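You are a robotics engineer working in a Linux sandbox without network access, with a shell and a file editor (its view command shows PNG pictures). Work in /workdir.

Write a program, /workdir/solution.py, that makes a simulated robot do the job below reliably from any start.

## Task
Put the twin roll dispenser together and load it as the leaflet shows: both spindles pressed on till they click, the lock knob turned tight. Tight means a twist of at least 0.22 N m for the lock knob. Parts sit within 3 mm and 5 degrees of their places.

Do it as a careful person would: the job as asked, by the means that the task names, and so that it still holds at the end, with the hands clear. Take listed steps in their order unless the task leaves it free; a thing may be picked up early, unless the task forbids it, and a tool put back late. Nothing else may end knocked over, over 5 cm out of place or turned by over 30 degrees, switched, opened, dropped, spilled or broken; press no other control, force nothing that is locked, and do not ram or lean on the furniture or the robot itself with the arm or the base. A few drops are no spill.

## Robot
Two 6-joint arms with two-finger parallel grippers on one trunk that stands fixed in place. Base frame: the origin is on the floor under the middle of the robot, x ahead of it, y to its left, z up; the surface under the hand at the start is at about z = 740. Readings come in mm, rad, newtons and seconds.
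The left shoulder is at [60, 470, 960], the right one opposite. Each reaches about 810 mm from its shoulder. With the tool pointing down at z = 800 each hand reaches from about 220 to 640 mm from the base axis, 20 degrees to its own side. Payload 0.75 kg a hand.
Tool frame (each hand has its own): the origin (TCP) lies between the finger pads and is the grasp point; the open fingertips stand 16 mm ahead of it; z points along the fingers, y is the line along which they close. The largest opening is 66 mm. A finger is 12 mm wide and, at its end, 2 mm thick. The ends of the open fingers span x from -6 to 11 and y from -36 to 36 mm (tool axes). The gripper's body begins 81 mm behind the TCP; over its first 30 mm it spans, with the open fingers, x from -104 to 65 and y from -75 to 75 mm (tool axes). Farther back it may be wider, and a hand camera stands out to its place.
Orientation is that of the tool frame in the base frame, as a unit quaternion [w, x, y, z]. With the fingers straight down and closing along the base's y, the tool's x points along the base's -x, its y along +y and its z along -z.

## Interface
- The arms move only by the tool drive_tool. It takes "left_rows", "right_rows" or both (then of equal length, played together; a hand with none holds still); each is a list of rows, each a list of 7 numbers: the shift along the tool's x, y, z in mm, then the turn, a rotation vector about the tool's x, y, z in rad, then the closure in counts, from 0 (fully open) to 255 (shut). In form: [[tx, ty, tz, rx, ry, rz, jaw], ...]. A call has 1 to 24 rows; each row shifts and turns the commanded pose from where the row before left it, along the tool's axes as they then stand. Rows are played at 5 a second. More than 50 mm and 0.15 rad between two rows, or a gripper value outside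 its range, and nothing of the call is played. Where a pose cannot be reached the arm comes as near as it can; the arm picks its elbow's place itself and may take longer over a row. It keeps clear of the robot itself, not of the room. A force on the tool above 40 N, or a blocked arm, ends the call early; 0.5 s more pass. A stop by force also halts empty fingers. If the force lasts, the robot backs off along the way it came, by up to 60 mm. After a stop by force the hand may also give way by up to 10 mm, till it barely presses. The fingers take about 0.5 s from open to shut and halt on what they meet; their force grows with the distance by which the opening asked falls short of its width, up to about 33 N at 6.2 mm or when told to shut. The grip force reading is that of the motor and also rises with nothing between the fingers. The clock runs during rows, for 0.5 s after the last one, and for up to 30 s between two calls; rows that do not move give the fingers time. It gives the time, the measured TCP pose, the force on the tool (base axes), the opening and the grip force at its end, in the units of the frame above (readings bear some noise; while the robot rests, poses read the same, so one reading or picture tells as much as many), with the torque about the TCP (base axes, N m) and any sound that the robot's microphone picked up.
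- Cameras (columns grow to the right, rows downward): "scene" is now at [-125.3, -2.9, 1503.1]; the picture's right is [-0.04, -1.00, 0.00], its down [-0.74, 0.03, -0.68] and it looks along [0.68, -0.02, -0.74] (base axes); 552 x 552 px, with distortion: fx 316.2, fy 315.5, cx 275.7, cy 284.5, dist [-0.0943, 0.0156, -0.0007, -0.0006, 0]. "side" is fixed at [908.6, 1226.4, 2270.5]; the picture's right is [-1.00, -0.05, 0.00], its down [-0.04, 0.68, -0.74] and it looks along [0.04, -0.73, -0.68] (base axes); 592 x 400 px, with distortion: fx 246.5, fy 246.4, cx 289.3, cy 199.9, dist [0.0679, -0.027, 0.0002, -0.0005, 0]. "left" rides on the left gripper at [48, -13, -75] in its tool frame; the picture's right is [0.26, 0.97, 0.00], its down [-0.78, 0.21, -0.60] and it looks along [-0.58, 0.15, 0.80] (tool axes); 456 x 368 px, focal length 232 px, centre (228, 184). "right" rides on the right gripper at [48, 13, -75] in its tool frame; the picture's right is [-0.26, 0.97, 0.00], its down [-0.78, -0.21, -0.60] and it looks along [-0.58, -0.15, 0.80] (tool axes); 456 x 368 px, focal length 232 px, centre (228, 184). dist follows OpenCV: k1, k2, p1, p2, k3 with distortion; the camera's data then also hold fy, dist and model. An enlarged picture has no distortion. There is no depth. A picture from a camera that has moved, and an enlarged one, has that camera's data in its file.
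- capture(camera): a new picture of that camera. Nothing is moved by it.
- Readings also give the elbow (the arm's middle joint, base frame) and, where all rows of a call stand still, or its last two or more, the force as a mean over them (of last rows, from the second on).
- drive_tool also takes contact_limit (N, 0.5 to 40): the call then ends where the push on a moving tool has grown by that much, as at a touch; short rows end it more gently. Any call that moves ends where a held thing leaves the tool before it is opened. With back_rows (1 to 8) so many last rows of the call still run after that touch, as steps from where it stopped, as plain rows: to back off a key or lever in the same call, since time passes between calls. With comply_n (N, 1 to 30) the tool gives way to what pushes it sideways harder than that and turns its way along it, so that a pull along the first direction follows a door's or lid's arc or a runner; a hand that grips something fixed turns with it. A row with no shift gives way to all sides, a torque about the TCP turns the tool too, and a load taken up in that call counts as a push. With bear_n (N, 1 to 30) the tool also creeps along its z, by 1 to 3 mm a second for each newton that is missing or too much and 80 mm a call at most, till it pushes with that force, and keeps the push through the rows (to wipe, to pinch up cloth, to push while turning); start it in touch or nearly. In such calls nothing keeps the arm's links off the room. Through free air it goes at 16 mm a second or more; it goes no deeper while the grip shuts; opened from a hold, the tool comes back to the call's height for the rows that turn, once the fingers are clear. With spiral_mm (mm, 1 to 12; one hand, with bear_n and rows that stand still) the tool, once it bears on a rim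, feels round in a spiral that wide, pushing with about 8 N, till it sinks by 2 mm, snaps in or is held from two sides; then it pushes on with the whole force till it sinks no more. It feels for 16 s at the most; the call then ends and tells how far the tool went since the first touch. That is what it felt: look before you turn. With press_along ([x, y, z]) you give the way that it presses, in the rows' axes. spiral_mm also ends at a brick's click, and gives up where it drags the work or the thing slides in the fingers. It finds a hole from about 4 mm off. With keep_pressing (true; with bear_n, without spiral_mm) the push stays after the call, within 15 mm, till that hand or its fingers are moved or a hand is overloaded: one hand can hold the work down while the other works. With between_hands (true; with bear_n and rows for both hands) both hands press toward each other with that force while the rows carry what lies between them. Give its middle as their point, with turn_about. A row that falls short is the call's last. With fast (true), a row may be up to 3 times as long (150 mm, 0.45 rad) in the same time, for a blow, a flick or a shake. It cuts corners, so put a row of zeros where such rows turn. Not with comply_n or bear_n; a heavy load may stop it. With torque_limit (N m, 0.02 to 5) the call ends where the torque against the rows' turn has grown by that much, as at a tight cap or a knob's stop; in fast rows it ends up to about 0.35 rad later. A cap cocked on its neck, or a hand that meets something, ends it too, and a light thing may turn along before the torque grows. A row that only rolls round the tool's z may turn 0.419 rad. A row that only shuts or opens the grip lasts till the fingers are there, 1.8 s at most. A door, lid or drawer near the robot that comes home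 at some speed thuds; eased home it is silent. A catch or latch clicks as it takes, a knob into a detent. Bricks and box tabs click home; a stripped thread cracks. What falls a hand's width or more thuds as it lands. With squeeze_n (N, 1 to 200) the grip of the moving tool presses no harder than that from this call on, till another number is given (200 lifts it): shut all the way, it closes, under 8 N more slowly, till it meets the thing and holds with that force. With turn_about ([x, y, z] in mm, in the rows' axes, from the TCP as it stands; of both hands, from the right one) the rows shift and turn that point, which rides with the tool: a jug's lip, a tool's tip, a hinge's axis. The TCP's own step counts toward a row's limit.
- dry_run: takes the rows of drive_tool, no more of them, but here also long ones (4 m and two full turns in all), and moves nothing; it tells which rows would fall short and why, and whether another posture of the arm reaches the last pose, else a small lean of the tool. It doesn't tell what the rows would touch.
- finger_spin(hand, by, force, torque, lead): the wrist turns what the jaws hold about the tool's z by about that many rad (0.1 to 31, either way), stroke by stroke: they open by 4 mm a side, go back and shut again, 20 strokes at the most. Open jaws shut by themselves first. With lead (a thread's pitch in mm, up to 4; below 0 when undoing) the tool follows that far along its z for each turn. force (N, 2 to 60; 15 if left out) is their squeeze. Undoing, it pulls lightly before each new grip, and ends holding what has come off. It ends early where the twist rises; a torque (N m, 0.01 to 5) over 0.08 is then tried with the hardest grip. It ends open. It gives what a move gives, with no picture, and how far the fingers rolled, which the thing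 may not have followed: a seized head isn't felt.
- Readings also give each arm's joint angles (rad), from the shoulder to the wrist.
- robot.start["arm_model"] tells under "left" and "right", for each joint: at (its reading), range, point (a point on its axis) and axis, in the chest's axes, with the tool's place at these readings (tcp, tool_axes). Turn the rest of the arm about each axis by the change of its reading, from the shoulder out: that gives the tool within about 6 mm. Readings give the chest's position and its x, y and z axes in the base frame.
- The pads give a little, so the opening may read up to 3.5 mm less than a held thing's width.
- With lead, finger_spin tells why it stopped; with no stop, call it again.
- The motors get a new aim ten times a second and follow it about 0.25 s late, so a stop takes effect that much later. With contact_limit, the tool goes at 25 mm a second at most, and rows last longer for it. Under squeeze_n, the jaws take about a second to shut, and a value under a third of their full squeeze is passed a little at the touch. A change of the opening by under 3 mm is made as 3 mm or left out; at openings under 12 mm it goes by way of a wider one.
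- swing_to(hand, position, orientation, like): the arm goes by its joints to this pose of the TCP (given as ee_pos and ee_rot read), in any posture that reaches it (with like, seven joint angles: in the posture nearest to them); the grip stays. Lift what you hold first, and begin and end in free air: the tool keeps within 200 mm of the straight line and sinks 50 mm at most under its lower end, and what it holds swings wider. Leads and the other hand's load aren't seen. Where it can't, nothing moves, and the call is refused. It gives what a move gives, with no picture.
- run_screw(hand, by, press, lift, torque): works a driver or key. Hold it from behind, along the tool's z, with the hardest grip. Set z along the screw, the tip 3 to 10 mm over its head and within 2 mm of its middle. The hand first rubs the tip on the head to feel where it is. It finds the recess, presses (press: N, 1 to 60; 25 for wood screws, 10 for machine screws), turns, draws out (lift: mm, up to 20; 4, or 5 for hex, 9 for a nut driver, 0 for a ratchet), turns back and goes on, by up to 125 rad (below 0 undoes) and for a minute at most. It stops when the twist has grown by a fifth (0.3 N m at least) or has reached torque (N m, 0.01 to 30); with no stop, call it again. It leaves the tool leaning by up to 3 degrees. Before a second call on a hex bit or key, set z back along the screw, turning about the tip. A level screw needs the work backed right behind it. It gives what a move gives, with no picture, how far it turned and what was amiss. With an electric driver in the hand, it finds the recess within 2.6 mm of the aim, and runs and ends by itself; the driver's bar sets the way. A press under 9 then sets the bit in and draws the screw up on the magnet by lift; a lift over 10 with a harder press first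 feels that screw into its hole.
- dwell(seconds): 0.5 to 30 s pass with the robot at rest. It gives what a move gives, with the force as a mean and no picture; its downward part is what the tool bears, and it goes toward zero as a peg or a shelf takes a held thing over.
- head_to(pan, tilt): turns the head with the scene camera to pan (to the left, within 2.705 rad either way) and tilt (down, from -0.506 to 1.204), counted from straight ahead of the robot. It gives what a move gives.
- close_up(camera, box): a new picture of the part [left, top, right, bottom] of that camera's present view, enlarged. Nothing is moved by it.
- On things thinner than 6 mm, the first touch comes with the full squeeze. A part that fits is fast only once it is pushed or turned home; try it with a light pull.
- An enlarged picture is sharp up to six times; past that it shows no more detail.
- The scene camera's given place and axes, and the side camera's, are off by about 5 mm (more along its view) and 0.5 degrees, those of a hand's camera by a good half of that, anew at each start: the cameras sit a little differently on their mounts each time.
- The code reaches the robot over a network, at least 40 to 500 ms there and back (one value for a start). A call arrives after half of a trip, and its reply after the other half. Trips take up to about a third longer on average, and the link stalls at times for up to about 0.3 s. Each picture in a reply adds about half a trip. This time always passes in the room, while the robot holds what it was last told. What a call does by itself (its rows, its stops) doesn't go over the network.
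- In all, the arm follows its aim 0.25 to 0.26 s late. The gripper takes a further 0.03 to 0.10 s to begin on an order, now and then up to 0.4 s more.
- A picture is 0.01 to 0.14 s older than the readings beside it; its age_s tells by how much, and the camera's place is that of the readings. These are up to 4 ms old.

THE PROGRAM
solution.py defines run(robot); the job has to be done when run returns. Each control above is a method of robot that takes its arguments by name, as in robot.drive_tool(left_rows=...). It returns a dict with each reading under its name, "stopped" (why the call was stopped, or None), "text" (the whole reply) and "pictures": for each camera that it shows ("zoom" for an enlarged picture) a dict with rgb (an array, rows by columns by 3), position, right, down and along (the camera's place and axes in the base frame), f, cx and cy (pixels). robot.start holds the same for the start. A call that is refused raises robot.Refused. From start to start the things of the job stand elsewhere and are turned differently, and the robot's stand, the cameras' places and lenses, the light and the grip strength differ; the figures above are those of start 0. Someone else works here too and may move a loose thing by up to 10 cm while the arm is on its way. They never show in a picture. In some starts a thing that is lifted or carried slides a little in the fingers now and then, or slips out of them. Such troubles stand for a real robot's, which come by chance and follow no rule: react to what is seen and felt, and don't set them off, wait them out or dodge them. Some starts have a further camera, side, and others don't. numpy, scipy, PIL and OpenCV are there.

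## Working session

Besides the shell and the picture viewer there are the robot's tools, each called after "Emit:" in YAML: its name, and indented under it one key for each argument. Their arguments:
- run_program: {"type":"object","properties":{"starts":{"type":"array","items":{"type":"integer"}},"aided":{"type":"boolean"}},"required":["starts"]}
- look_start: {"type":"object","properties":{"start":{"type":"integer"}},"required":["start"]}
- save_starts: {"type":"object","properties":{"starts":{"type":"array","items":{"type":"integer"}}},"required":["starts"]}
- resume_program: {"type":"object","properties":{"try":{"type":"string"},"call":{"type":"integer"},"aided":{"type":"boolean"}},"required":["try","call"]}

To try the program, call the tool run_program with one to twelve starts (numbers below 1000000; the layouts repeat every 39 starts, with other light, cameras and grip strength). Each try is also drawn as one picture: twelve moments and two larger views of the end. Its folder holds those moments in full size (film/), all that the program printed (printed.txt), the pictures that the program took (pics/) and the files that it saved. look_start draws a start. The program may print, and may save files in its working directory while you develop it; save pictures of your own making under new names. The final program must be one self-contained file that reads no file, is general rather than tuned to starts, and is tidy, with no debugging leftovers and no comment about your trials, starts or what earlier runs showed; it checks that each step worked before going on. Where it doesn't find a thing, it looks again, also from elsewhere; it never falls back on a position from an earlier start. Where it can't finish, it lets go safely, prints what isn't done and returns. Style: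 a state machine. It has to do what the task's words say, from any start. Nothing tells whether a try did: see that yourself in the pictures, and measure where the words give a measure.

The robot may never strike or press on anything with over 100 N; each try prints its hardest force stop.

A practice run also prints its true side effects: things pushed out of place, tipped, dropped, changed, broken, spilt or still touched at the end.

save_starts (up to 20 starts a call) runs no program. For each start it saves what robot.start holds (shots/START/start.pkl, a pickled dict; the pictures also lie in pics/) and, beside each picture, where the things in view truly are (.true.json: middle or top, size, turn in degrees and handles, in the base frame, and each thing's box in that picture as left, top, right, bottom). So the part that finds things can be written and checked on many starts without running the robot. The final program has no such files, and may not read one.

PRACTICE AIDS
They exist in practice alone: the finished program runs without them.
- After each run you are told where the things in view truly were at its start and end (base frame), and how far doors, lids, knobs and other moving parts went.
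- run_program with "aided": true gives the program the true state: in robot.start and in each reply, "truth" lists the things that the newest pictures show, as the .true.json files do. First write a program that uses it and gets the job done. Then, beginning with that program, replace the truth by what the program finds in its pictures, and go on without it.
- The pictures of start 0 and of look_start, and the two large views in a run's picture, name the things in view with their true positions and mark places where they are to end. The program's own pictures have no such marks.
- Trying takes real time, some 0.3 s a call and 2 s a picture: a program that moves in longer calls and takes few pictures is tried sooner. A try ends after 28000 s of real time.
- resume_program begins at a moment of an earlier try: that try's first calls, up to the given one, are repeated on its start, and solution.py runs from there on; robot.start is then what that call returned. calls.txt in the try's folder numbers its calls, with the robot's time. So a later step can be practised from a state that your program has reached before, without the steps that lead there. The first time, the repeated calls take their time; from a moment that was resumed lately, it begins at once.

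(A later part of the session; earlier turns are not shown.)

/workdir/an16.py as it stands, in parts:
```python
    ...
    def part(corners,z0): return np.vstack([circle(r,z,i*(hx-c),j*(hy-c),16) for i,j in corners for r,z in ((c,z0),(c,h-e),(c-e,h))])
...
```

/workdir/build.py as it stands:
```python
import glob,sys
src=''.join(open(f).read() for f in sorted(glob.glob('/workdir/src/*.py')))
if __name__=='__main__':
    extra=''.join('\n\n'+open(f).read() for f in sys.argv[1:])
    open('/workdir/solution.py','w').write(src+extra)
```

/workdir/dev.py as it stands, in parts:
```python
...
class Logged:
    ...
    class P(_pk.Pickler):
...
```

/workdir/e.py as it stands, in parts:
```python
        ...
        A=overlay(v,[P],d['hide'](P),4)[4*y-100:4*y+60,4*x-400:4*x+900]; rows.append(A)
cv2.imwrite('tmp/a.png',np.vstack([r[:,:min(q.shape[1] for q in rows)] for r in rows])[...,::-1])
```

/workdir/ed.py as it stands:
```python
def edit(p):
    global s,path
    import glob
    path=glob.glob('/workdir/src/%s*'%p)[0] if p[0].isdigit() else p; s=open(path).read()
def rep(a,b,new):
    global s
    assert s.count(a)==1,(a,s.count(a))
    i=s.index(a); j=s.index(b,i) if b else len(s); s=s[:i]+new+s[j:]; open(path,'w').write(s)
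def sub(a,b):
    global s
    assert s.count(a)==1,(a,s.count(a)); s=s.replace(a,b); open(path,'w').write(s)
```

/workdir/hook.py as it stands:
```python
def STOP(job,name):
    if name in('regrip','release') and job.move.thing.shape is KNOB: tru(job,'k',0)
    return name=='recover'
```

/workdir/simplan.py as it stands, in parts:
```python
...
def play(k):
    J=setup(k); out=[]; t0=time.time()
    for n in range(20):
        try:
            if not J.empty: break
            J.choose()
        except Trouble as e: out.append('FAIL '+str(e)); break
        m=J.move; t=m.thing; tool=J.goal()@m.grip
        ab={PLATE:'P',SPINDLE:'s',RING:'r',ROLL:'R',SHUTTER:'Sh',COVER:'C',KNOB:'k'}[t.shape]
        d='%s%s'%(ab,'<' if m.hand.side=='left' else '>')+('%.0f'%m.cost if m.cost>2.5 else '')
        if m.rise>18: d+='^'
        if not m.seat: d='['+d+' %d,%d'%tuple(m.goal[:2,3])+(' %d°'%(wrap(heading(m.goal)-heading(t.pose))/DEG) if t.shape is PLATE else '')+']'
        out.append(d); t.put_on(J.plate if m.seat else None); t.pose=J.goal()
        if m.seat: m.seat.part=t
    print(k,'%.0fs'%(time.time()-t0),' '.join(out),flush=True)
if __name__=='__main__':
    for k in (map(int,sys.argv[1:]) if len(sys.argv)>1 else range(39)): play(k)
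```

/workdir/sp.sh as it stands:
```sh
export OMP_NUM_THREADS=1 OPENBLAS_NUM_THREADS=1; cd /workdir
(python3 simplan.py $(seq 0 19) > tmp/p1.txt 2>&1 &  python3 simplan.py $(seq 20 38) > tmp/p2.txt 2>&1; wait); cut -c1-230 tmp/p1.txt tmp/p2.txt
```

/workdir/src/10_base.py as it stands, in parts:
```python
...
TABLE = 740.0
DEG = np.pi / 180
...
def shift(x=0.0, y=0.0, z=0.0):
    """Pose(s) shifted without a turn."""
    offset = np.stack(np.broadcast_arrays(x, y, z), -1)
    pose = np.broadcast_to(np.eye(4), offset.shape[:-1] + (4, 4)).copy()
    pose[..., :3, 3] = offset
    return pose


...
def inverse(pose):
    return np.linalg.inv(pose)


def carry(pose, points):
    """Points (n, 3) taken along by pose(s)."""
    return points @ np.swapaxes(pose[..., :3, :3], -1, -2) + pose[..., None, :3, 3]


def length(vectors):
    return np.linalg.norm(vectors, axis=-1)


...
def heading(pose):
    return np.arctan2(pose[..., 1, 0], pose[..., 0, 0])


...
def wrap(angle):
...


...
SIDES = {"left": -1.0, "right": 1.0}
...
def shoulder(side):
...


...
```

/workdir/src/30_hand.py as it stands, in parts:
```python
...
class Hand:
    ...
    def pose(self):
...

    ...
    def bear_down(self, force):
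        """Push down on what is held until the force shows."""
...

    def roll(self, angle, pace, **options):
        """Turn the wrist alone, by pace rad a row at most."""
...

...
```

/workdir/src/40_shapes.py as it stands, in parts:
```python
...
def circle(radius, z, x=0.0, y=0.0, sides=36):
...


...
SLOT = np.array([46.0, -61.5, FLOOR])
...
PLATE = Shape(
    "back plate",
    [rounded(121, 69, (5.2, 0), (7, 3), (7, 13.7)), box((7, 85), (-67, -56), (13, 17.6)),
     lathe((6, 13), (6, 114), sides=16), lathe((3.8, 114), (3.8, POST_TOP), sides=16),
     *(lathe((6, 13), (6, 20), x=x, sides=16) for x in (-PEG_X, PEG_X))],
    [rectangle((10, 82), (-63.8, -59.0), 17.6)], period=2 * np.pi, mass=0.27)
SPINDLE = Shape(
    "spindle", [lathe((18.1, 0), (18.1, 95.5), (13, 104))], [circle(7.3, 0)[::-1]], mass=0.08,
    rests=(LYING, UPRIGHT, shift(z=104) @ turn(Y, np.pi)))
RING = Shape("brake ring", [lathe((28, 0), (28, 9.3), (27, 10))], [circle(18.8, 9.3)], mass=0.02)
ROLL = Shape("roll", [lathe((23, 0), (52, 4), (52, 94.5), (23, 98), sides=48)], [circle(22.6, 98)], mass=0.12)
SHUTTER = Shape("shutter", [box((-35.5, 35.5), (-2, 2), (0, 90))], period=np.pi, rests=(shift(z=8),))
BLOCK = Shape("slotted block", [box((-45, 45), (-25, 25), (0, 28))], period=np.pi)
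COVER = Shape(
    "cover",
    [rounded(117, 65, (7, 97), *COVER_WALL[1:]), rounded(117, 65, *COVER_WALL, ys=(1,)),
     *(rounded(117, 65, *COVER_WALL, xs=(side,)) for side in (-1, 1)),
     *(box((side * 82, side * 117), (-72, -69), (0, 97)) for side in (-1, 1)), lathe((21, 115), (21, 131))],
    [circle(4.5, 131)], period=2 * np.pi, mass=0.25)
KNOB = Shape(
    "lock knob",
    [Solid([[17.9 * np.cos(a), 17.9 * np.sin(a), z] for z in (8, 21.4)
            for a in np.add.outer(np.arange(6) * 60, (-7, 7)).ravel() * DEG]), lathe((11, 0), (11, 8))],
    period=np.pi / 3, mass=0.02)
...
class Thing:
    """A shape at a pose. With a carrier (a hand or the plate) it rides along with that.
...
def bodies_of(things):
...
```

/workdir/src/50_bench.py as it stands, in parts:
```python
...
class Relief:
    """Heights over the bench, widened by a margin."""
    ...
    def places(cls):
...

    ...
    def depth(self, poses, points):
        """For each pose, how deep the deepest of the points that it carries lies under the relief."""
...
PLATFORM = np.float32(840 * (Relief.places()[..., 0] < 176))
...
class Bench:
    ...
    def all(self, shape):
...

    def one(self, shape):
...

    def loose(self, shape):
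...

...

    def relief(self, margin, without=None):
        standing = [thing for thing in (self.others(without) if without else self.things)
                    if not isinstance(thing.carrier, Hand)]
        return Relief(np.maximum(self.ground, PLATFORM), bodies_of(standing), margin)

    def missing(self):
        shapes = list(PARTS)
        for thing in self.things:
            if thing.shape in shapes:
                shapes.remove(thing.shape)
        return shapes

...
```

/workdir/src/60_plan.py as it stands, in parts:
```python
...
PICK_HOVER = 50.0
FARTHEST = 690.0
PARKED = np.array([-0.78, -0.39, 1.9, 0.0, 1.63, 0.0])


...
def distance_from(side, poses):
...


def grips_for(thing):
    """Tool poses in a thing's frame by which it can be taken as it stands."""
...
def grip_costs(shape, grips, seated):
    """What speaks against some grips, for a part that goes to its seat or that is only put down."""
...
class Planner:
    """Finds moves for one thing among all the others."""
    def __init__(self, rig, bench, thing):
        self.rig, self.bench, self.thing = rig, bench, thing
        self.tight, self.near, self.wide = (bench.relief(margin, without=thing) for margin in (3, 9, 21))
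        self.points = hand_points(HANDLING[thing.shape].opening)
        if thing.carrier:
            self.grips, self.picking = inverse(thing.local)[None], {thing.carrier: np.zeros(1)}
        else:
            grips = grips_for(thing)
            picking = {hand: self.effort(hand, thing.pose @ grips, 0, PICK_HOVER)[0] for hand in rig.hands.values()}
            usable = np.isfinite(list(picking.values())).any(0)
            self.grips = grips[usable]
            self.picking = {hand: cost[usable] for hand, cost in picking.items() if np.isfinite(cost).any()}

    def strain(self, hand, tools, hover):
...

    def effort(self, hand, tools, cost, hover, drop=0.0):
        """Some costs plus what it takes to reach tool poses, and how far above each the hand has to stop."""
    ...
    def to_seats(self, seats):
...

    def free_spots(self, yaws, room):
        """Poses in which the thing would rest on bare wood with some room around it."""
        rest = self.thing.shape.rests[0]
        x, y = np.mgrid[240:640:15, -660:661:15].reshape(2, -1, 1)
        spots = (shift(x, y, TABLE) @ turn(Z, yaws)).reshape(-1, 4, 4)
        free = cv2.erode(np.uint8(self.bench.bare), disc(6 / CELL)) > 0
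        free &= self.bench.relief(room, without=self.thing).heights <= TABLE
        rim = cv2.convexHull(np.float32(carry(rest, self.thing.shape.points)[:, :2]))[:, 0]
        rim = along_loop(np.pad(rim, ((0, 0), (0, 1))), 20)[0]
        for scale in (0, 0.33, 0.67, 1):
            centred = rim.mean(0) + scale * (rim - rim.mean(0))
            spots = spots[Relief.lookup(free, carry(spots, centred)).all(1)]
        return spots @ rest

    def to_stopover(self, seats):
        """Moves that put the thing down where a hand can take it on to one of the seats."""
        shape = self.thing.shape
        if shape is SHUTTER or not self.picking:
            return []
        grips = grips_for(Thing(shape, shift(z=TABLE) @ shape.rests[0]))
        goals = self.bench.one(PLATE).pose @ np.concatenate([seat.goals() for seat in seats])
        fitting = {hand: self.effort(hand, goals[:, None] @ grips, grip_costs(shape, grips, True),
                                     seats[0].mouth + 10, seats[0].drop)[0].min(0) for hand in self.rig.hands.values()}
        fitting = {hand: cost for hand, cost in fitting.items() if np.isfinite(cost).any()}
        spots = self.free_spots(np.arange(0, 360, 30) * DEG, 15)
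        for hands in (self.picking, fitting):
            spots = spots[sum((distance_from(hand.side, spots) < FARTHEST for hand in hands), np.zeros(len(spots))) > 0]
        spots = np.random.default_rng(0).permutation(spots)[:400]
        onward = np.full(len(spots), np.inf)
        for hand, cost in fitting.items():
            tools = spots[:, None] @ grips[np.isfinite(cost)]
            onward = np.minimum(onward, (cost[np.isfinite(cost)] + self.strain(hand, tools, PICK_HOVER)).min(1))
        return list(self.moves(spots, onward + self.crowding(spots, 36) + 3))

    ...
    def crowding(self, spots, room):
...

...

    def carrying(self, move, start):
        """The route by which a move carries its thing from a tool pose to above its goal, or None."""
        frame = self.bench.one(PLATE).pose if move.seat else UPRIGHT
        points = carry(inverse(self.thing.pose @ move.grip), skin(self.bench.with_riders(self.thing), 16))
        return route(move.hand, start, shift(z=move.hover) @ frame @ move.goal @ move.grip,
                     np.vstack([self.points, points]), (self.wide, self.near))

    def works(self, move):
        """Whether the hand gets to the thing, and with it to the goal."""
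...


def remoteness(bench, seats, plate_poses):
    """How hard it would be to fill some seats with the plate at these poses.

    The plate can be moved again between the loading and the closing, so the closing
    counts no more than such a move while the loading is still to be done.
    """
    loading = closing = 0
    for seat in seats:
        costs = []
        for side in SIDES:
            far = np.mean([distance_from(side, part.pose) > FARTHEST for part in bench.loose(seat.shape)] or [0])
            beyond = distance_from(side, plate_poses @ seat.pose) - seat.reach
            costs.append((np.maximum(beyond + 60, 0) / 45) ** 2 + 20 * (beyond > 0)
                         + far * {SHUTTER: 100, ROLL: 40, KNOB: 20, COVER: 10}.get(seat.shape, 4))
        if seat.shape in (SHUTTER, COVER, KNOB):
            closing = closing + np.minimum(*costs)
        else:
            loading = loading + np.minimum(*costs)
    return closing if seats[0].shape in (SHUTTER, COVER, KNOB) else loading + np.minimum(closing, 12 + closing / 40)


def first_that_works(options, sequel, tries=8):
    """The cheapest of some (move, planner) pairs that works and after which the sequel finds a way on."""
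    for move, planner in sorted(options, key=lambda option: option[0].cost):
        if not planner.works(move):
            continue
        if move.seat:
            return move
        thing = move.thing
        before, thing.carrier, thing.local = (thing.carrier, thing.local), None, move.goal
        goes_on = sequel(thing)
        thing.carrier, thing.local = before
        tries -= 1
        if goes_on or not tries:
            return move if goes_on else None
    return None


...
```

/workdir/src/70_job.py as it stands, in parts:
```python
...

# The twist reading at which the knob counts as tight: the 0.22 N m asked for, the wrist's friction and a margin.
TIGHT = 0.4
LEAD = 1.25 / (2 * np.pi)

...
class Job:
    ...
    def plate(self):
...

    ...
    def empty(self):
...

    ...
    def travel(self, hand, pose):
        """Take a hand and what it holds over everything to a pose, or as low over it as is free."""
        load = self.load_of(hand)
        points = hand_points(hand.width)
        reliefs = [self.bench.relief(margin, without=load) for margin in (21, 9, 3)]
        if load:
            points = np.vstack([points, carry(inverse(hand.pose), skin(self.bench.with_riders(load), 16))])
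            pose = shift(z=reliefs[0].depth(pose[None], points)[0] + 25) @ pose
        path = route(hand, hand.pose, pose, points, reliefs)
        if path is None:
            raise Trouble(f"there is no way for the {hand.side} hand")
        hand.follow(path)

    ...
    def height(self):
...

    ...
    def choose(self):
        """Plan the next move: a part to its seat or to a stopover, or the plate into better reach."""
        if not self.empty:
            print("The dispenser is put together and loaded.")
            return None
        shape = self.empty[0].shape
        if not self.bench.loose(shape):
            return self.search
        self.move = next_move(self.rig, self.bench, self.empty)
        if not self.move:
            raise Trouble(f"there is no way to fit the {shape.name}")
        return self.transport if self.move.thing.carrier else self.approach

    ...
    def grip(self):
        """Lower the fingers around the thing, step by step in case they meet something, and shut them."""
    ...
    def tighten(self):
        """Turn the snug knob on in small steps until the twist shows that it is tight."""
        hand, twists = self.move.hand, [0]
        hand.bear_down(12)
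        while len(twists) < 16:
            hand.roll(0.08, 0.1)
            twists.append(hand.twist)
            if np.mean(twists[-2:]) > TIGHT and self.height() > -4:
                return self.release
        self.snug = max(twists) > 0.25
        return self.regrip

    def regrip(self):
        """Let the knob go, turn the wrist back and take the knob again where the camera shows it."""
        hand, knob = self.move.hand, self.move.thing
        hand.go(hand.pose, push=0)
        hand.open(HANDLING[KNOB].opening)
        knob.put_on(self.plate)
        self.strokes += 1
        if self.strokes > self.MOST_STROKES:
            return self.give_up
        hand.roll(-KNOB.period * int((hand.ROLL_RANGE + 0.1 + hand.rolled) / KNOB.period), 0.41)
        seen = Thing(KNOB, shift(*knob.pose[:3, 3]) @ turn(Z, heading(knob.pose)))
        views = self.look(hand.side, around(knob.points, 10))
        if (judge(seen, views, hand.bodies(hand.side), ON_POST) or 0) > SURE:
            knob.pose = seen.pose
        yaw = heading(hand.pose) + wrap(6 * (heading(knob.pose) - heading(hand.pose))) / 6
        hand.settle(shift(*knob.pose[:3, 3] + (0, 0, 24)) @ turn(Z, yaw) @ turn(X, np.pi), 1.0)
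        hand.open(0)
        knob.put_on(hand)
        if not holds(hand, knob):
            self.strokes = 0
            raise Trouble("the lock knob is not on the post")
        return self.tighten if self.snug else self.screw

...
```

```bash
cd /workdir; cat runs/046_start12/trace.txt | cut -c1-130 | grep -v "p0 to"; bash sp.sh
```

```text
0 12s s< s<4 r< [R> 420,-600] [r<4 270,30] r> [P>43 450,-135 0°] R> [P>3 315,75 0°] R< Sh> C> FAIL there is no way to fit the lock knob
1 7s s<3 [s<5 278,540] s< r< r<3 [P<17 360,570 0°] R< [P<12 360,90 -168°] R< Sh<4 C> FAIL there is no way to fit the lock knob
2 9s s> s<3 [r<3 330,15] r> [P>15 390,105 12°] r< R< R< [P< 390,-30 0°] Sh> C> k>
3 9s s> s<3 [r<4 330,45] r> [P>17 375,135 24°] r< R< R< [P>3 405,-555 24°] Sh> C> k>
4 7s s< s> r< [r<4 360,30] r> [P<19 450,390 0°] R< R< [P<4 420,-150 36°] Sh> C> k>
5 7s s> s< r< [r<3 330,15] r> [P<18 420,570 -36°] R< [P<12 375,-90 -144°] R< Sh> C> k>
6 10s [s>4 435,-533] s> [s>7 461,-599] s> r> r< [P>14 375,75 0°] R< [P>12 375,-90 -180°] [R<5 510,450] R< Sh> C> [k>4 435,-510] k>
7 7s s< [s<5 254,-18] s> r> r< [P>43 330,15 -12°] R< [R<7 405,525] R< Sh> C> k>
8 10s s> [s<5 334,60] s> r> [r<4 330,45] r> [R<4 315,-45] [P>3 435,-210 36°] R> [R<4 315,30] R> Sh> C> k>
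9 6s s< s>3 r> r< [P<18 510,495 0°] R< [R<5 450,195] R< [P<8 450,-60 -108°] Sh> C> k>
10 4s s< s< r< [P<5 345,15 0°] r< R< R< Sh> C> k>
11 8s s<3 [s>5 401,-614] s> r< [P<20 540,615 0°] r< R< [P<8 390,60 96°] R< Sh> C> FAIL there is no way to fit the lock knob
12 7s s> [s<5 326,-135] s> r> r< [P<18 585,390 0°] R< [P<3 330,15 0°] R< Sh> C> k>
13 16s s< [s<5 289,105] s>3 r< [r<5 285,-30] r>3 [P<16 435,285 0°] [R<5 315,105] R< [P<7 390,-15 119°] [R<5 315,435] R< FAIL there is no way to fit the shutter
14 4s s> s>3 r> FAIL there is no way to fit the brake ring
15 16s [s>4 420,-608] s> [s<5 435,101] s> [r<3 300,0] r> [r<4 315,15] r> [P>16 405,105 36°] [R<5 345,345] R< [R<5 435,630] [P<11 405,-45 144°] R< Sh> C> k>
16 9s [s<4 274,120] s> [s<5 319,60] s> r> r> [P>10 345,15 -168°] R< [R<5 465,540] R< Sh> C> k>
17 3s [P>8 390,30 47°] s<3 [s<4 424,600] s< r< r< R< R< Sh>3 C> FAIL there is no way to fit the lock knob
18 7s s< [s<5 299,499] s< r< r<3 [P<17 435,600 0°] R< R< [P<5 420,-30 -11°] Sh> C> FAIL there is no way to fit the lock knob
19 6s s< s> r< [r<4 345,30] r> [P>14 375,75 0°] R< R< [P< 405,-30 24°] Sh> C> k>
20 7s s< [s<7 420,101] s>4 r< [r<4 285,60] r> [P>16 330,180 -12°] R< [P<3 330,15 0°] R< Sh> C> k>
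21 5s s< [s>7 394,-705] s> r> [P>4 330,15 0°] r< R< R< Sh> C> k>
22 7s s> s> r> [r<5 330,15] r> [P>15 375,75 0°] R< [P<4 375,-90 0°] [R<5 555,510] R< Sh> C> k>
23 5s s< [s>6 390,-518] [P>8 330,30 95°] s> r< r< R< R< Sh> C> k>
24 6s s< [s<5 254,11] s> r> r> [P>3 330,15 0°] R< R< Sh> C> k>
25 5s s> [s<5 364,45] s> r> [P>5 330,-15 0°] r>3 R< R< Sh> C> k>
26 5s s< [s<5 390,337] s< r< [P>8 345,15 84°] r< R< R< Sh> C> k>
27 5s s> [P>5 360,0 -12°] [s<4 465,473] s< r< r< R< R< Sh> C> k>
28 4s [P>8 375,0 72°] s< [s<4 315,563] s< r< r< R< [R<5 405,525] R< Sh> C> [k>4 480,-270] k>
29 7s s< [s<5 269,-18] s> r> r< [P>14 330,45 0°] [P<9 330,15 -180°] R< R< Sh> C> k>
30 9s s<3 [s>4 431,-285] s> r< [r<3 330,15] r> [R<4 345,-15] [P>18 435,150 36°] R< [P<10 375,-90 132°] R< Sh> C> k>
31 6s s> s>4 [r<3 315,15] r> [P>9 345,15 143°] r< R< [R<5 420,330] R< Sh> C> k>
32 7s s<4 [s<11 360,146] s> r> r< [P<15 360,195 0°] R< R< [P>4 495,-150 23°] Sh> C> k>
33 6s s< [s<4 435,578] s< r< [P<8 345,15 -108°] r< R< R< Sh> C> k>
34 6s s< s< r< r< [P<14 405,120 0°] R< [P<5 405,-60 0°] R< Sh> C> k>
35 7s s< s> r< [r<3 315,15] r> [P>14 360,90 0°] R< [P<9 405,-45 -83°] [R<5 510,300] R< Sh> C> k>
36 9s s> [R< 435,525] [s<10 394,-74] s> r> [r<5 345,15] r> [P>15 420,90 0°] R< R< [P>3 405,-120 12°] Sh> C> k>
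37 7s s> s< r< [r<4 300,60] r> [P>14 345,90 0°] [P<11 345,15 -180°] R< R< Sh> C> [k>4 375,-270] k>
38 7s s< [s<5 323,540] s< r< r< [P<14 480,630 0°] R< R< [P<7 480,-90 -59°] Sh> C> k>cat: runs/046_start12/trace.txt: No such file or directory
```

```bash
cd /workdir; ls runs/045_start12/snap*regrip* | tr '\n' ' '; ./rs 45 499 regrip
```

```text
runs/045_start12/snap_439_regrip.pkl runs/045_start12/snap_451_regrip.pkl runs/045_start12/snap_460_regrip.pkl runs/045_start12/snap_470_regrip.pkl runs/045_start12/snap_481_regrip.pkl runs/045_start12/snap_490_regrip.pkl runs/045_start12/snap_499_regrip.pkl runs/045_start12/snap_528_regrip.pkl /workdir/runs/045_start12/snap_499_regrip.pkl regrip
```

Emit:
resume_program:
  try: "045_start12"
  call: 499
  aided: true

```text
start 12: the program crashed; ended at 845 s after 0 calls; force stops 0; side effects: dp knob is still touched; picture: runs/047_start12/film.png
truly, at the start (base frame, mm): back plate middle [494.0, -78.0, 811.0], turned -89.0 degrees; dispenser cover middle [511.0, -462.0, 805.0], turned -79.0 degrees; shutter middle [364.0, -320.0, 793.0], turned -88.0 degrees; brake ring middle [288.0, 151.0, 745.0], turned -76.0 degrees; pink toilet roll middle [447.0, 161.0, 789.0], turned 165.0 degrees; brake ring middle [338.0, -5.0, 745.0], turned 23.0 degrees; pink toilet roll middle [401.0, 340.0, 789.0], turned 94.0 degrees; lock knob middle [287.0, -318.0, 751.0], turned -95.0 degrees; roll spindle middle [332.0, -136.0, 758.0], turned 168.0 degrees; roll spindle middle [582.0, 329.0, 758.0], turned -162.0 degrees; slotted block middle [364.0, -320.0, 754.0], turned -88.0 degrees
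truly, at the end (base frame, mm): back plate middle [360.0, -84.0, 811.0], turned -90.0 degrees; dispenser cover middle [361.0, -84.0, 809.0], turned -90.0 degrees; shutter middle [299.0, -130.0, 789.0], turned -91.0 degrees; pink toilet roll middle [363.0, -21.0, 803.0], turned 124.0 degrees; lock knob middle [360.0, -84.0, 886.0], turned -95.0 degrees; slotted block middle [363.0, -320.0, 754.0], turned -87.0 degrees; dispenser leaflet middle [758.0, -55.0, 873.0], turned -105.0 degrees
Traceback (most recent call last):
  File "solution.py", line 2088, in run
    w=open('/workdir/resume.txt').read().split(); job,R.n,name=_load(w[0],R); job.__dict__={**Job(R).__dict__,**job.__dict__}; state=getattr(job,w[1] if len(w)>1 else name)
                                                                                              ~~~^^^
  File "solution.py", line 1618, in __init__
    self.rig, self.bench, self.seats = Rig(robot), Bench(), leaflet()
                                       ~~~^^^^^^^
  File "solution.py", line 555, in __init__
    self.lenses = {camera: dict(robot.start["pictures"][camera]) for camera in ("scene", *SIDES)}
                                ~~~~~~~~~~~~~~~~~~~~~~~^^^^^^^^
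KeyError: 'scene'
```

```bash
cd /workdir; cat runs/047_start12/trace.txt | cut -c1-130 | grep -v "p0 to"
```

```text
cat: runs/047_start12/trace.txt: No such file or directory
```

```bash
cd /workdir; sed -i "s/job.__dict__={\*\*Job(R).__dict__,\*\*job.__dict__};/job.__dict__={'strokes':0,'snug':False,**job.__dict__};/" dev.py; ./rs 45 499 regrip
```

```text
/workdir/runs/045_start12/snap_499_regrip.pkl regrip
```

Emit:
resume_program:
  try: "045_start12"
  call: 499
  aided: true

```text
start 12: the program ran to its end; ended at 900 s after 40 calls; force stops 0; side effects: none; picture: runs/048_start12/film.png
truly, at the start (base frame, mm): back plate middle [494.0, -78.0, 811.0], turned -89.0 degrees; dispenser cover middle [511.0, -462.0, 805.0], turned -79.0 degrees; shutter middle [364.0, -320.0, 793.0], turned -88.0 degrees; brake ring middle [288.0, 151.0, 745.0], turned -76.0 degrees; pink toilet roll middle [447.0, 161.0, 789.0], turned 165.0 degrees; brake ring middle [338.0, -5.0, 745.0], turned 23.0 degrees; pink toilet roll middle [401.0, 340.0, 789.0], turned 94.0 degrees; lock knob middle [287.0, -318.0, 751.0], turned -95.0 degrees; roll spindle middle [332.0, -136.0, 758.0], turned 168.0 degrees; roll spindle middle [582.0, 329.0, 758.0], turned -162.0 degrees; slotted block middle [364.0, -320.0, 754.0], turned -88.0 degrees
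truly, at the end (base frame, mm): back plate middle [361.0, -83.0, 811.0], turned -91.0 degrees; dispenser cover middle [361.0, -83.0, 809.0], turned -90.0 degrees; shutter middle [299.0, -129.0, 789.0], turned -91.0 degrees; pink toilet roll middle [363.0, -21.0, 803.0], turned 123.0 degrees; pink toilet roll middle [362.0, -147.0, 803.0], turned 18.0 degrees; lock knob middle [361.0, -83.0, 886.0], turned 170.0 degrees
end 539 calls 898s sim 49s real seated 9
```

```bash
cd /workdir; cat runs/048_start12/trace.txt | cut -c1-130 | grep -v "p0 to"
```

```text
    true k [0.  0.  0.8] tilt 0 yaw -95.00 plate [360.0, -84.0, 811.0] -90.00 0
500 845s regrip
   fit lock knob ['r'] 0.89 [0.11 1.53 1.6 ] [0.   0.   0.83]
    regrip rel [-1.6  1.5 -0.6] [-0. -0. 54.] F [-3.02, -4.46, -0.17] w 34.60 Tz 0.00
506 855s screw
    507 p8 to -3 rel [-1.5  1.5 -0.6] [ 0. -0. 54.] F [0.04, -0.56, 10.3] w 34.60 Tz -0.10
   ! 508 stopped in row 7 (right hand): the torque grew by the amount asked; the commanded pose is now the measured one stopped in
    screw rel [-1.4  2.1 -1. ] [  0.1   0.1 -27.6] F [-1.1, -1.4, 1.5] w 34.60 Tz -0.21
    true k [0.  0.  0.8] tilt 0 yaw -177.00 plate [361.0, -84.0, 811.0] -90.00 0
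509 859s regrip
   fit lock knob ['r'] 0.93 [-0.3  -0.34  0.29] [ 0.    0.   -0.51]
    regrip rel [-1.6  1.7 -0.6] [ -0.    0.  -26.7] F [1.4, 1.72, 1.65] w 34.90 Tz -0.02
519 873s tighten
    520 p12 to -3 rel [-1.3  1.8 -0.5] [  0.1  -0.1 -26.7] F [-1.03, -1.93, 9.87] w 34.90 Tz 0.03
    521 p18 to -3 rel [-1.3  2.  -0.6] [  0.4  -0.1 -26.6] F [-0.95, -1.5, 12.53] w 34.90 Tz 0.03
      twist 0.23 14.00
      twist 0.28 11.60
      twist 0.14 9.19
      twist 0.25 9.91
      twist 0.35 11.12
      twist 0.39 8.44
      twist 0.44 9.06
    tighten rel [-2.6  2.1 -2.5] [  0.5  -0.1 -55.3] F [1.6, 1.29, 9.06] w 34.60 Tz 0.44
    true k [0.  0.  0.8] tilt 0 yaw 170.00 plate [361.0, -83.0, 811.0] -91.00 0
529 884s release
531 887s survey
   fit cover ['s'] 0.98 [-0.37  3.52  0.  ] [ 0.    0.   -0.14]
538 898s check
   fit cover ['s'] 0.99 [ 0.03 -0.04  0.  ] [ 0.    0.   -0.02]
   fit lock knob ['s'] 0.60 [ 0.95 -0.64 -0.72] [-4.67  2.03  2.47]
539 898s choose
end 539 calls 898s sim 49s real seated 9
```

```bash
cd /workdir; python3 - <<'E'
from ed import *
edit('70')
rep('''        hand, twists = self.move.hand, [0]''','''    def regrip(self):''','''        hand, twists, held = self.move.hand, [0], 0
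        hand.bear_down(12)
        while len(twists) < 16 and held < TIGHT + 0.08 and self.height() > -4:
            hand.roll(0.08, 0.1)
            twists.append(hand.twist)
            held = max(held, np.mean(twists[-2:]))
        self.snug = held > TIGHT / 2
        return self.release if held > TIGHT else self.regrip

''')
sub("TIGHT = 0.4\n","TIGHT = 0.22 + 0.1\n")
sub("the 0.22 N m asked for, the wrist's friction and a margin.","what is asked for, plus the wrist's own friction.")
E
cat > plotplan.py <<'E'
from simplan import *
import simplan
def draw(J,title):
    img=np.full((330,760,3),235,np.uint8); P=lambda p:np.int32(np.c_[(760-np.atleast_2d(p)[:,1])/2,(820-np.atleast_2d(p)[:,0])/2])
    pl=Relief.places(); g=P(pl[J.bench.ground>TABLE]); 
    for q in g: cv2.circle(img,tuple(map(int,q)),1,(120,120,120),-1)
    for s in SIDES:
        for r in (570,690): cv2.circle(img,tuple(map(int,P(shoulder(s))[0])),r//2,(180,180,180),1)
    col={PLATE:(0,0,0),COVER:(255,100,0),ROLL:(200,100,255),RING:(0,80,255),SPINDLE:(90,90,90),SHUTTER:(0,190,190),BLOCK:(30,80,140),KNOB:(0,140,0)}
    for t in J.bench.things: cv2.polylines(img,[cv2.convexHull(P(t.points))],1,col[t.shape],2)
    cv2.circle(img,tuple(map(int,P(carry(J.plate.pose,SLOT[None]))[0])),4,(0,0,255),-1)
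    cv2.putText(img,title,(5,20),0,.7,(0,0,0),2); return img
if __name__=='__main__':
    ims=[]; Js=[]
    _s=simplan.setup
    def su(k): J=_s(k); Js.append(J); ims.append(draw(J,str(k))); return J
    simplan.setup=su
    for k in map(int,sys.argv[1:]): play(k); ims.append(draw(Js[-1],'end'))
    ims=[cv2.resize(i,None,fx=.7,fy=.7,interpolation=cv2.INTER_AREA) for i in ims]
    cv2.imwrite('tmp/a.png',np.vstack([np.hstack(ims[i:i+2]) for i in range(0,len(ims),2)]))
E
python3 plotplan.py 0 1 11 17 13 14 >/dev/null
```

```text
(no output)
```

View /workdir/tmp/a.png

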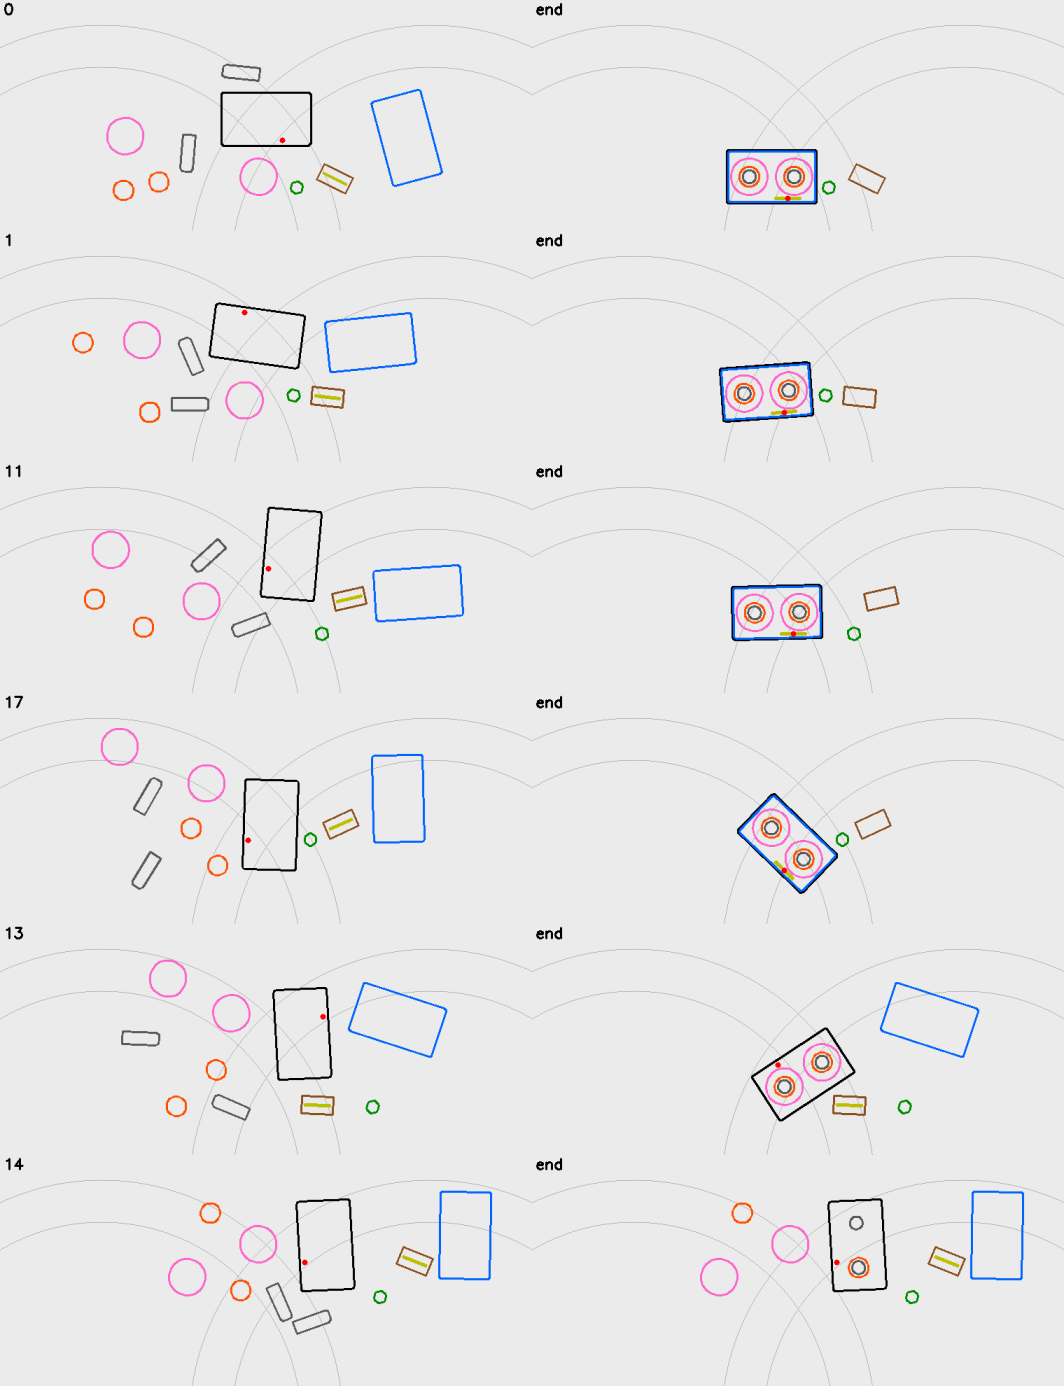

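```bash
cd /workdir; cp src/60_plan.py tmp/60_old.py; python3 - <<'E'
from ed import *
edit('50')
rep('''    def relief(self, margin, without=None):''','''    def missing(self):''','''    def relief(self, margin, *without):
        standing = [thing for thing in self.things if not isinstance(thing.carrier, Hand)
                    and thing not in without and thing.carrier not in without]
        return Relief(np.maximum(self.ground, PLATFORM), bodies_of(standing), margin)

''')
edit('70'); sub("relief(margin, without=load)","relief(margin, *[load] if load else [])")
edit('60')
sub("bench.relief(margin, without=thing)","bench.relief(margin, thing)")
sub("def free_spots(self, yaws, room):\n        \"\"\"Poses in which the thing would rest on bare wood with some room around it.\"\"\"","def free_spots(self, yaws, room, gone=()):\n        \"\"\"Poses in which the thing would rest on bare wood with some room around it, once some parts are gone.\"\"\"")
sub("free &= self.bench.relief(room, without=self.thing)","free &= self.bench.relief(room, self.thing, *gone)")
rep("    def to_stopover(self, seats):","    def carrying(self",'''    def crowding(self, spots, room, gone=()):
        return self.bench.relief(room, self.thing, *gone).depth(spots, self.thing.shape.points[::3]) > 5

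    def to_stopover(self, seats, station):
        """Moves that put the thing down where a hand can take it on to a seat of the plate at a station."""
        shape = self.thing.shape
        if shape is SHUTTER or not self.picking:
            return []
        grips = grips_for(Thing(shape, shift(z=TABLE) @ shape.rests[0]))
        goals = station @ np.concatenate([seat.goals() for seat in seats])
        fitting = {hand: self.effort(hand, goals[:, None] @ grips, grip_costs(shape, grips, True),
                                     seats[0].mouth + 10, seats[0].drop)[0].min(0) for hand in self.rig.hands.values()}
        fitting = {hand: cost for hand, cost in fitting.items() if np.isfinite(cost).any()}
        spots = self.free_spots(np.arange(0, 360, 30) * DEG, 15)
        for hands in (self.picking, fitting):
            spots = spots[sum((distance_from(hand.side, spots) < FARTHEST for hand in hands), np.zeros(len(spots))) > 0]
        spots = spots[~in_the_way(shape, spots, station, 12)]
        spots = np.random.default_rng(0).permutation(spots)[:400]
        onward = np.full(len(spots), np.inf)
        for hand, cost in fitting.items():
            tools = spots[:, None] @ grips[np.isfinite(cost)]
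            onward = np.minimum(onward, (cost[np.isfinite(cost)] + self.strain(hand, tools, PICK_HOVER)).min(1))
        onward += self.crowding(spots, 36) + in_the_way(shape, spots, station, 60)
        return list(self.moves(spots, onward + 3))

    def aside(self, parts):
        """Moves that put the thing down well away from some parts."""
        if self.thing.shape is SHUTTER:
            return []
        spots = np.random.default_rng(0).permutation(self.free_spots(np.arange(0, 360, 30) * DEG, 21))[:400]
        nearest = np.min([length(spots[:, :3, 3] - thing.middle) for thing in (*parts, self.bench.one(PLATE))], 0)
        return list(self.moves(spots, np.maximum(400 - nearest, 0) / 50 + self.crowding(spots, 45)))

    def to_station(self, seats, limit, movable):
        """Moves that bring the plate to where its remoteness and the clearing of that spot cost less than a limit."""
        plate = self.thing
        spots = self.free_spots(heading(plate.pose) + np.arange(-180, 180, 10) * DEG, 15, movable)
        costs = remoteness(self.bench, seats, spots)
        spots, costs = spots[costs < limit], costs[costs < limit]
        costs += sum(CLEARING * in_the_way(part.shape, part.pose, spots) for part in movable)
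        spots, costs = spots[costs < limit], costs[costs < limit]
        costs += abs(wrap(heading(spots) - heading(plate.pose))) + length(spots[:, :3, 3] - plate.pose[:3, 3]) / 400
        costs += 1.5 * self.crowding(spots, 30, movable) + 1.0 * self.crowding(spots, 60, movable)
        best = np.argsort(costs)
        best = np.r_[best[:150], best[150::len(best) // 300 + 1]]
        return list(self.moves(spots[best], costs[best]))

''')
sub('''def remoteness(bench''','''def in_the_way(shape, poses, stations, room=0.0):
    """Whether a part would be under the plate at a station, or too near it to be picked up later."""
    points = carry(inverse(stations) @ poses, shape.points[::len(shape.points) // 24 + 1])
    gap = (abs(points[..., :2]) - PLATE.high[:2]).max(-1).min(-1)
    return gap < room + (70 if shape is KNOB else 18)


def remoteness(bench''')
sub("FARTHEST = 690.0\n","FARTHEST = 690.0\nCLEARING = 2.0\n")
rep("def first_that_works(",None,'''def first_that_works(options, sequel=None, tries=8):
    """The cheapest of some (move, planner) pairs that works and after which the sequel finds a way on."""
    for move, planner in sorted(options, key=lambda option: option[0].cost):
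        if not planner.works(move):
            continue
        if move.seat or not sequel:
            return move
        thing = move.thing
        before, thing.carrier, thing.local = (thing.carrier, thing.local), None, move.goal
        goes_on = sequel(thing)
        thing.carrier, thing.local = before
        tries -= 1
        if goes_on or not tries:
            return move if goes_on else None
    return None


class Strategy:
    """Chooses the next move toward filling the empty seats in their order.

    The plate is brought to a station that both hands reach well; small parts that lie there
    are put aside first. Then each part goes to its seat, by a stopover if it needs another grip.
    """

    def __init__(self, rig, bench, empty):
        self.rig, self.bench, self.empty = rig, bench, empty
        self.plate, self.shape = bench.one(PLATE), empty[0].shape

    def seats(self, shape):
        return [seat for seat in self.empty if seat.shape is shape]

    def next_move(self):
        held = next((thing for thing in self.bench.things if isinstance(thing.carrier, Hand)), None)
        if held is self.plate:
            return self.shifting_plate(np.inf, [])
        if held:
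            return self.fitting([held]) if held.shape is self.shape else self.clearing(held, self.plate.pose)
        parts = self.bench.loose(self.shape)
        if self.shape is KNOB:
            return self.fitting(parts) or self.making_room(parts)
        movable = [part for shape in (SPINDLE, RING, ROLL, KNOB) for part in self.bench.loose(shape)]
        riders = sum(thing.carrier is self.plate for thing in self.bench.things)
        move = self.shifting_plate(remoteness(self.bench, self.empty, self.plate.pose) - 3 - riders, movable)
        for knob in self.bench.loose(KNOB) if self.shape is COVER else ():
            move = move or in_the_way(KNOB, knob.pose, self.plate.pose) and self.clearing(knob, self.plate.pose)
        return move or self.fitting(parts) or self.making_room(parts) or self.shifting_plate(np.inf, movable, parts)

    def fitting(self, parts, stopovers=True):
        """The best move for one of some parts toward its seat."""
        seats, planners = self.seats(self.shape), [Planner(self.rig, self.bench, part) for part in parts]
        options = [(move, planner) for planner in planners for move in planner.to_seats(seats)]
        move = first_that_works(options)
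        if stopovers and (not move or move.cost > 4.5):
            options += [(move, planner) for planner in planners for move in planner.to_stopover(seats, self.plate.pose)]
            move = first_that_works(options, lambda part: self.fitting([part], False))
        return move

    def clearing(self, part, station):
        """A move that takes a part out of the way of the plate at a station."""
        planner = Planner(self.rig, self.bench, part)
        return first_that_works([(move, planner) for move in planner.to_stopover(self.seats(part.shape), station)])

    def making_room(self, parts):
        """A move of a neighbour after which one of some parts can be fitted."""
        others = [thing for thing in self.bench.things
                  if thing.shape is not self.shape and self.seats(thing.shape) and not thing.carrier]
        for thing in sorted(others, key=lambda thing: min(length(thing.middle - part.middle) for part in parts))[:3]:
            planner = Planner(self.rig, self.bench, thing)
            options = [(move, planner) for move in planner.aside(parts)]
            if move := first_that_works(options, lambda _: self.fitting(parts), 2):
                return move
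        return None

    def shifting_plate(self, limit, movable, parts=None):
        """A move of the plate to a station that costs less than a limit, or of a part that lies there."""
        planner = Planner(self.rig, self.bench, self.plate)
        moves = planner.to_station(self.empty, limit, movable) if limit > 0 else []
        for move in sorted(moves, key=lambda move: move.cost)[:24:2]:
            blockers = [part for part in movable if in_the_way(part.shape, part.pose, move.goal)]
            if not first_that_works([(move, planner)], parts and not blockers and (lambda _: self.fitting(parts))):
                continue
            if not blockers:
                return move
            if all(clearings := [self.clearing(part, move.goal) for part in blockers]):
                return min(clearings, key=lambda clearing: clearing.cost)
        return None
''')
edit('70')
sub("next_move(self.rig, self.bench, self.empty)","Strategy(self.rig, self.bench, self.empty).next_move()")
edit('simplan.py'); sub("range(20)","range(26)")
E
bash sp.sh
```

```text
0 18s [R<3 315,570] [k<5 420,660] [P>5 315,60 0°] s< [s<5 521,524] s< r< r< R< R< Sh> C> k<
1 14s [R<3 330,495] [s<4 379,675] [k<4 585,525] [P<7 360,30 -170°] s< s<3 r< r< R< R< Sh> C> k<
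2 15s [r<3 555,600] [s<4 450,533] [P>15 420,135 0°] s< s< r< r< R< R< [P< 405,-30 9°] Sh> C> k>
3 21s [R<3 330,480] [s<4 420,608] [s<4 495,533] [P>14 375,120 9°] s< s< r< r< R< R< [P>3 420,-570 49°] Sh> C> k>
4 11s [P<19 495,540 0°] s< [s>4 375,-127] s< r< r< R< [P<5 360,-75 -9°] R< Sh> C> k>
5 13s [R<3 465,645] [P<15 480,165 -20°] s< [s<4 319,525] s< r< r< R< [P<8 375,-90 -159°] R< Sh> C> k>
6 16s [r<3 495,540] [P>15 375,45 0°] [s>5 329,-183] s> [s>8 386,-614] s> r< r< R< [k>3 390,-615] [P>7 375,-90 170°] [R<5 465,180] R< Sh> C> k>
7 18s [r<3 480,555] [s<4 308,480] [P>43 330,15 -9°] s< [s<5 284,626] s< r< r< R< [R<7 330,360] R< Sh> C> k>
8 11s [r>3 375,-645] [R<3 420,585] [P>15 345,15 -170°] s< s> r< r> R< R< Sh> C> k>
9 10s [P<18 435,510 0°] s< [s>4 345,-157] s< r< r< R< [R<5 420,180] R< [P<7 450,-60 -119°] Sh> C> k>
10 10s [r<3 480,660] [s>4 439,-585] [P<8 345,15 0°] s> s< r< r< R< R< Sh> C> k>
11 8s [R<3 540,630] [s<4 450,397] [P>5 390,60 90°] s< s< r< r< R< R< Sh> C> FAIL there is no way to fit the lock knob
12 23s [r<3 570,435] [R<3 480,525] [r>3 375,-645] [s>4 269,-596] [P>11 330,15 0°] s> s< r< r> R< R< Sh> C> k>
13 13s [P<16 525,510 0°] s< s< r< r< [R<5 330,75] R< [P<5 390,-30 130°] [R<5 345,435] R< [P> 390,-555 0°] Sh> C> k>
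14 15s [R<3 615,480] [r<3 525,615] [P>17 405,150 80°] s> s< r< r< R< [R<5 465,450] R< [P< 405,-90 0°] Sh> C> k>
15 14s [s<4 439,344] [s<4 435,578] [P>15 405,60 40°] s< s< r< r< [R<5 465,525] R< [k>3 465,-630] [P<4 360,-90 40°] [R<5 465,450] R< Sh> C> k>
16 9s [r<3 435,510] [s<4 424,690] [P>7 345,15 -170°] s< s< r< r> R< [R<5 450,315] R< Sh> C> k>
17 10s [k<6 465,510] [P>5 390,15 49°] s<3 [s<4 439,344] s< r< r< R< R< [P< 345,30 40°] Sh> C> k<
18 11s [k<3 420,645] [s<4 329,581] [P<4 375,45 -100°] s< [s<4 304,524] s< r< r< R< R< Sh> C> k<
19 11s [P<18 600,465 9°] s< [s>5 375,-142] s< r< r< R< R< [P<3 375,0 0°] Sh> C> k>
20 12s [R<3 435,465] [s<4 450,367] [P>4 345,15 -20°] s< [s<7 274,359] s<3 r< r< R< R< Sh> C> k>
21 9s [r<3 480,585] [P>7 330,15 9°] s<3 [s>7 439,-585] s>3 r< r< R< R< Sh> C> k>
22 15s [r<3 480,570] [r<3 570,465] [P>17 375,105 0°] s> [P<16 375,75 -180°] s> r< r< R< [P>7 375,-90 -180°] [R<5 495,465] R< Sh> C> k>
23 11s [s<4 424,359] [s<4 450,548] [P>6 330,30 89°] s< s< r< r< R< R< Sh> C> k>
24 15s [r<3 540,435] [r<3 465,660] [s<4 299,529] [P>3 330,15 0°] s< s< r< r< R< R< Sh> C> k>
25 12s [r<3 540,495] [s<4 424,359] [P>4 330,-15 0°] s< [s<5 330,548] s< r< r> R< R< Sh> C> k>
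26 9s [s<4 439,329] [P>6 345,15 90°] s<4 [s<5 274,630] s< r< r<^ R< R< Sh> C> k>
27 7s [s<4 439,570] [P>3 345,15 0°] s< s>3 r< r< R< R< Sh> C> k>
28 7s [r<3 495,510] [P>6 345,15 99°] s< [s<5 284,574] s< r< r<^ R< [R<5 300,360] R< Sh> C> [k>4 525,-420] k>
29 10s [r<3 465,615] [P>15 375,60 -30°] [s<5 364,600] [P<5 330,15 -150°] s< s< r< r< R< R< Sh> C> k>
30 14s [R<3 510,495] [s<4 420,578] [P>15 375,45 -9°] s< s>3 r< r< R< [P>8 375,-90 -180°] R< Sh> C> k>
31 13s [s<4 424,585] [s>4 416,-300] [P>10 345,15 140°] s< s> r< r< R< [R<5 405,330] R< Sh> C> k>
32 16s [r>3 405,-285] [k<3 420,435] [s<4 439,555] [P>9 330,60 0°] s< [s<11 409,585] s<4 r< r> R< R< Sh> C> k<
33 12s [r<3 465,330] [k>3 525,-570] [s<4 435,578] [P<6 345,15 -110°] s< s< r< r< R< R< Sh> C> k>
34 7s [s<4 424,645] [P<6 345,15 99°] s< [s<5 284,356] s< r< r<^ R< R< Sh> C> k>
35 15s [r<4 480,510] [s<4 405,593] [P>15 435,135 0°] s< s< r< r< R< [P<6 405,-45 -90°] [R<5 435,240] R< Sh> C> k>
36 21s [r<3 540,435] [r<3 435,585] [R<4 360,375] [P>21 450,135 -20°] s< [s<10 360,548] s< r< r< R< R< [P<3 435,-90 -49°] Sh> C> k>
37 10s [s<4 424,600] [P>15 360,90 9°] [k>3 510,-315] [s>4 409,-675] [P<10 345,15 170°] s< s>4 r< r<^ R< R< Sh> C> k>
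38 6s [P<14 480,600 0°] s< s<3 r< r< R< R< [P<6 480,-90 -59°] Sh> C> k>
```

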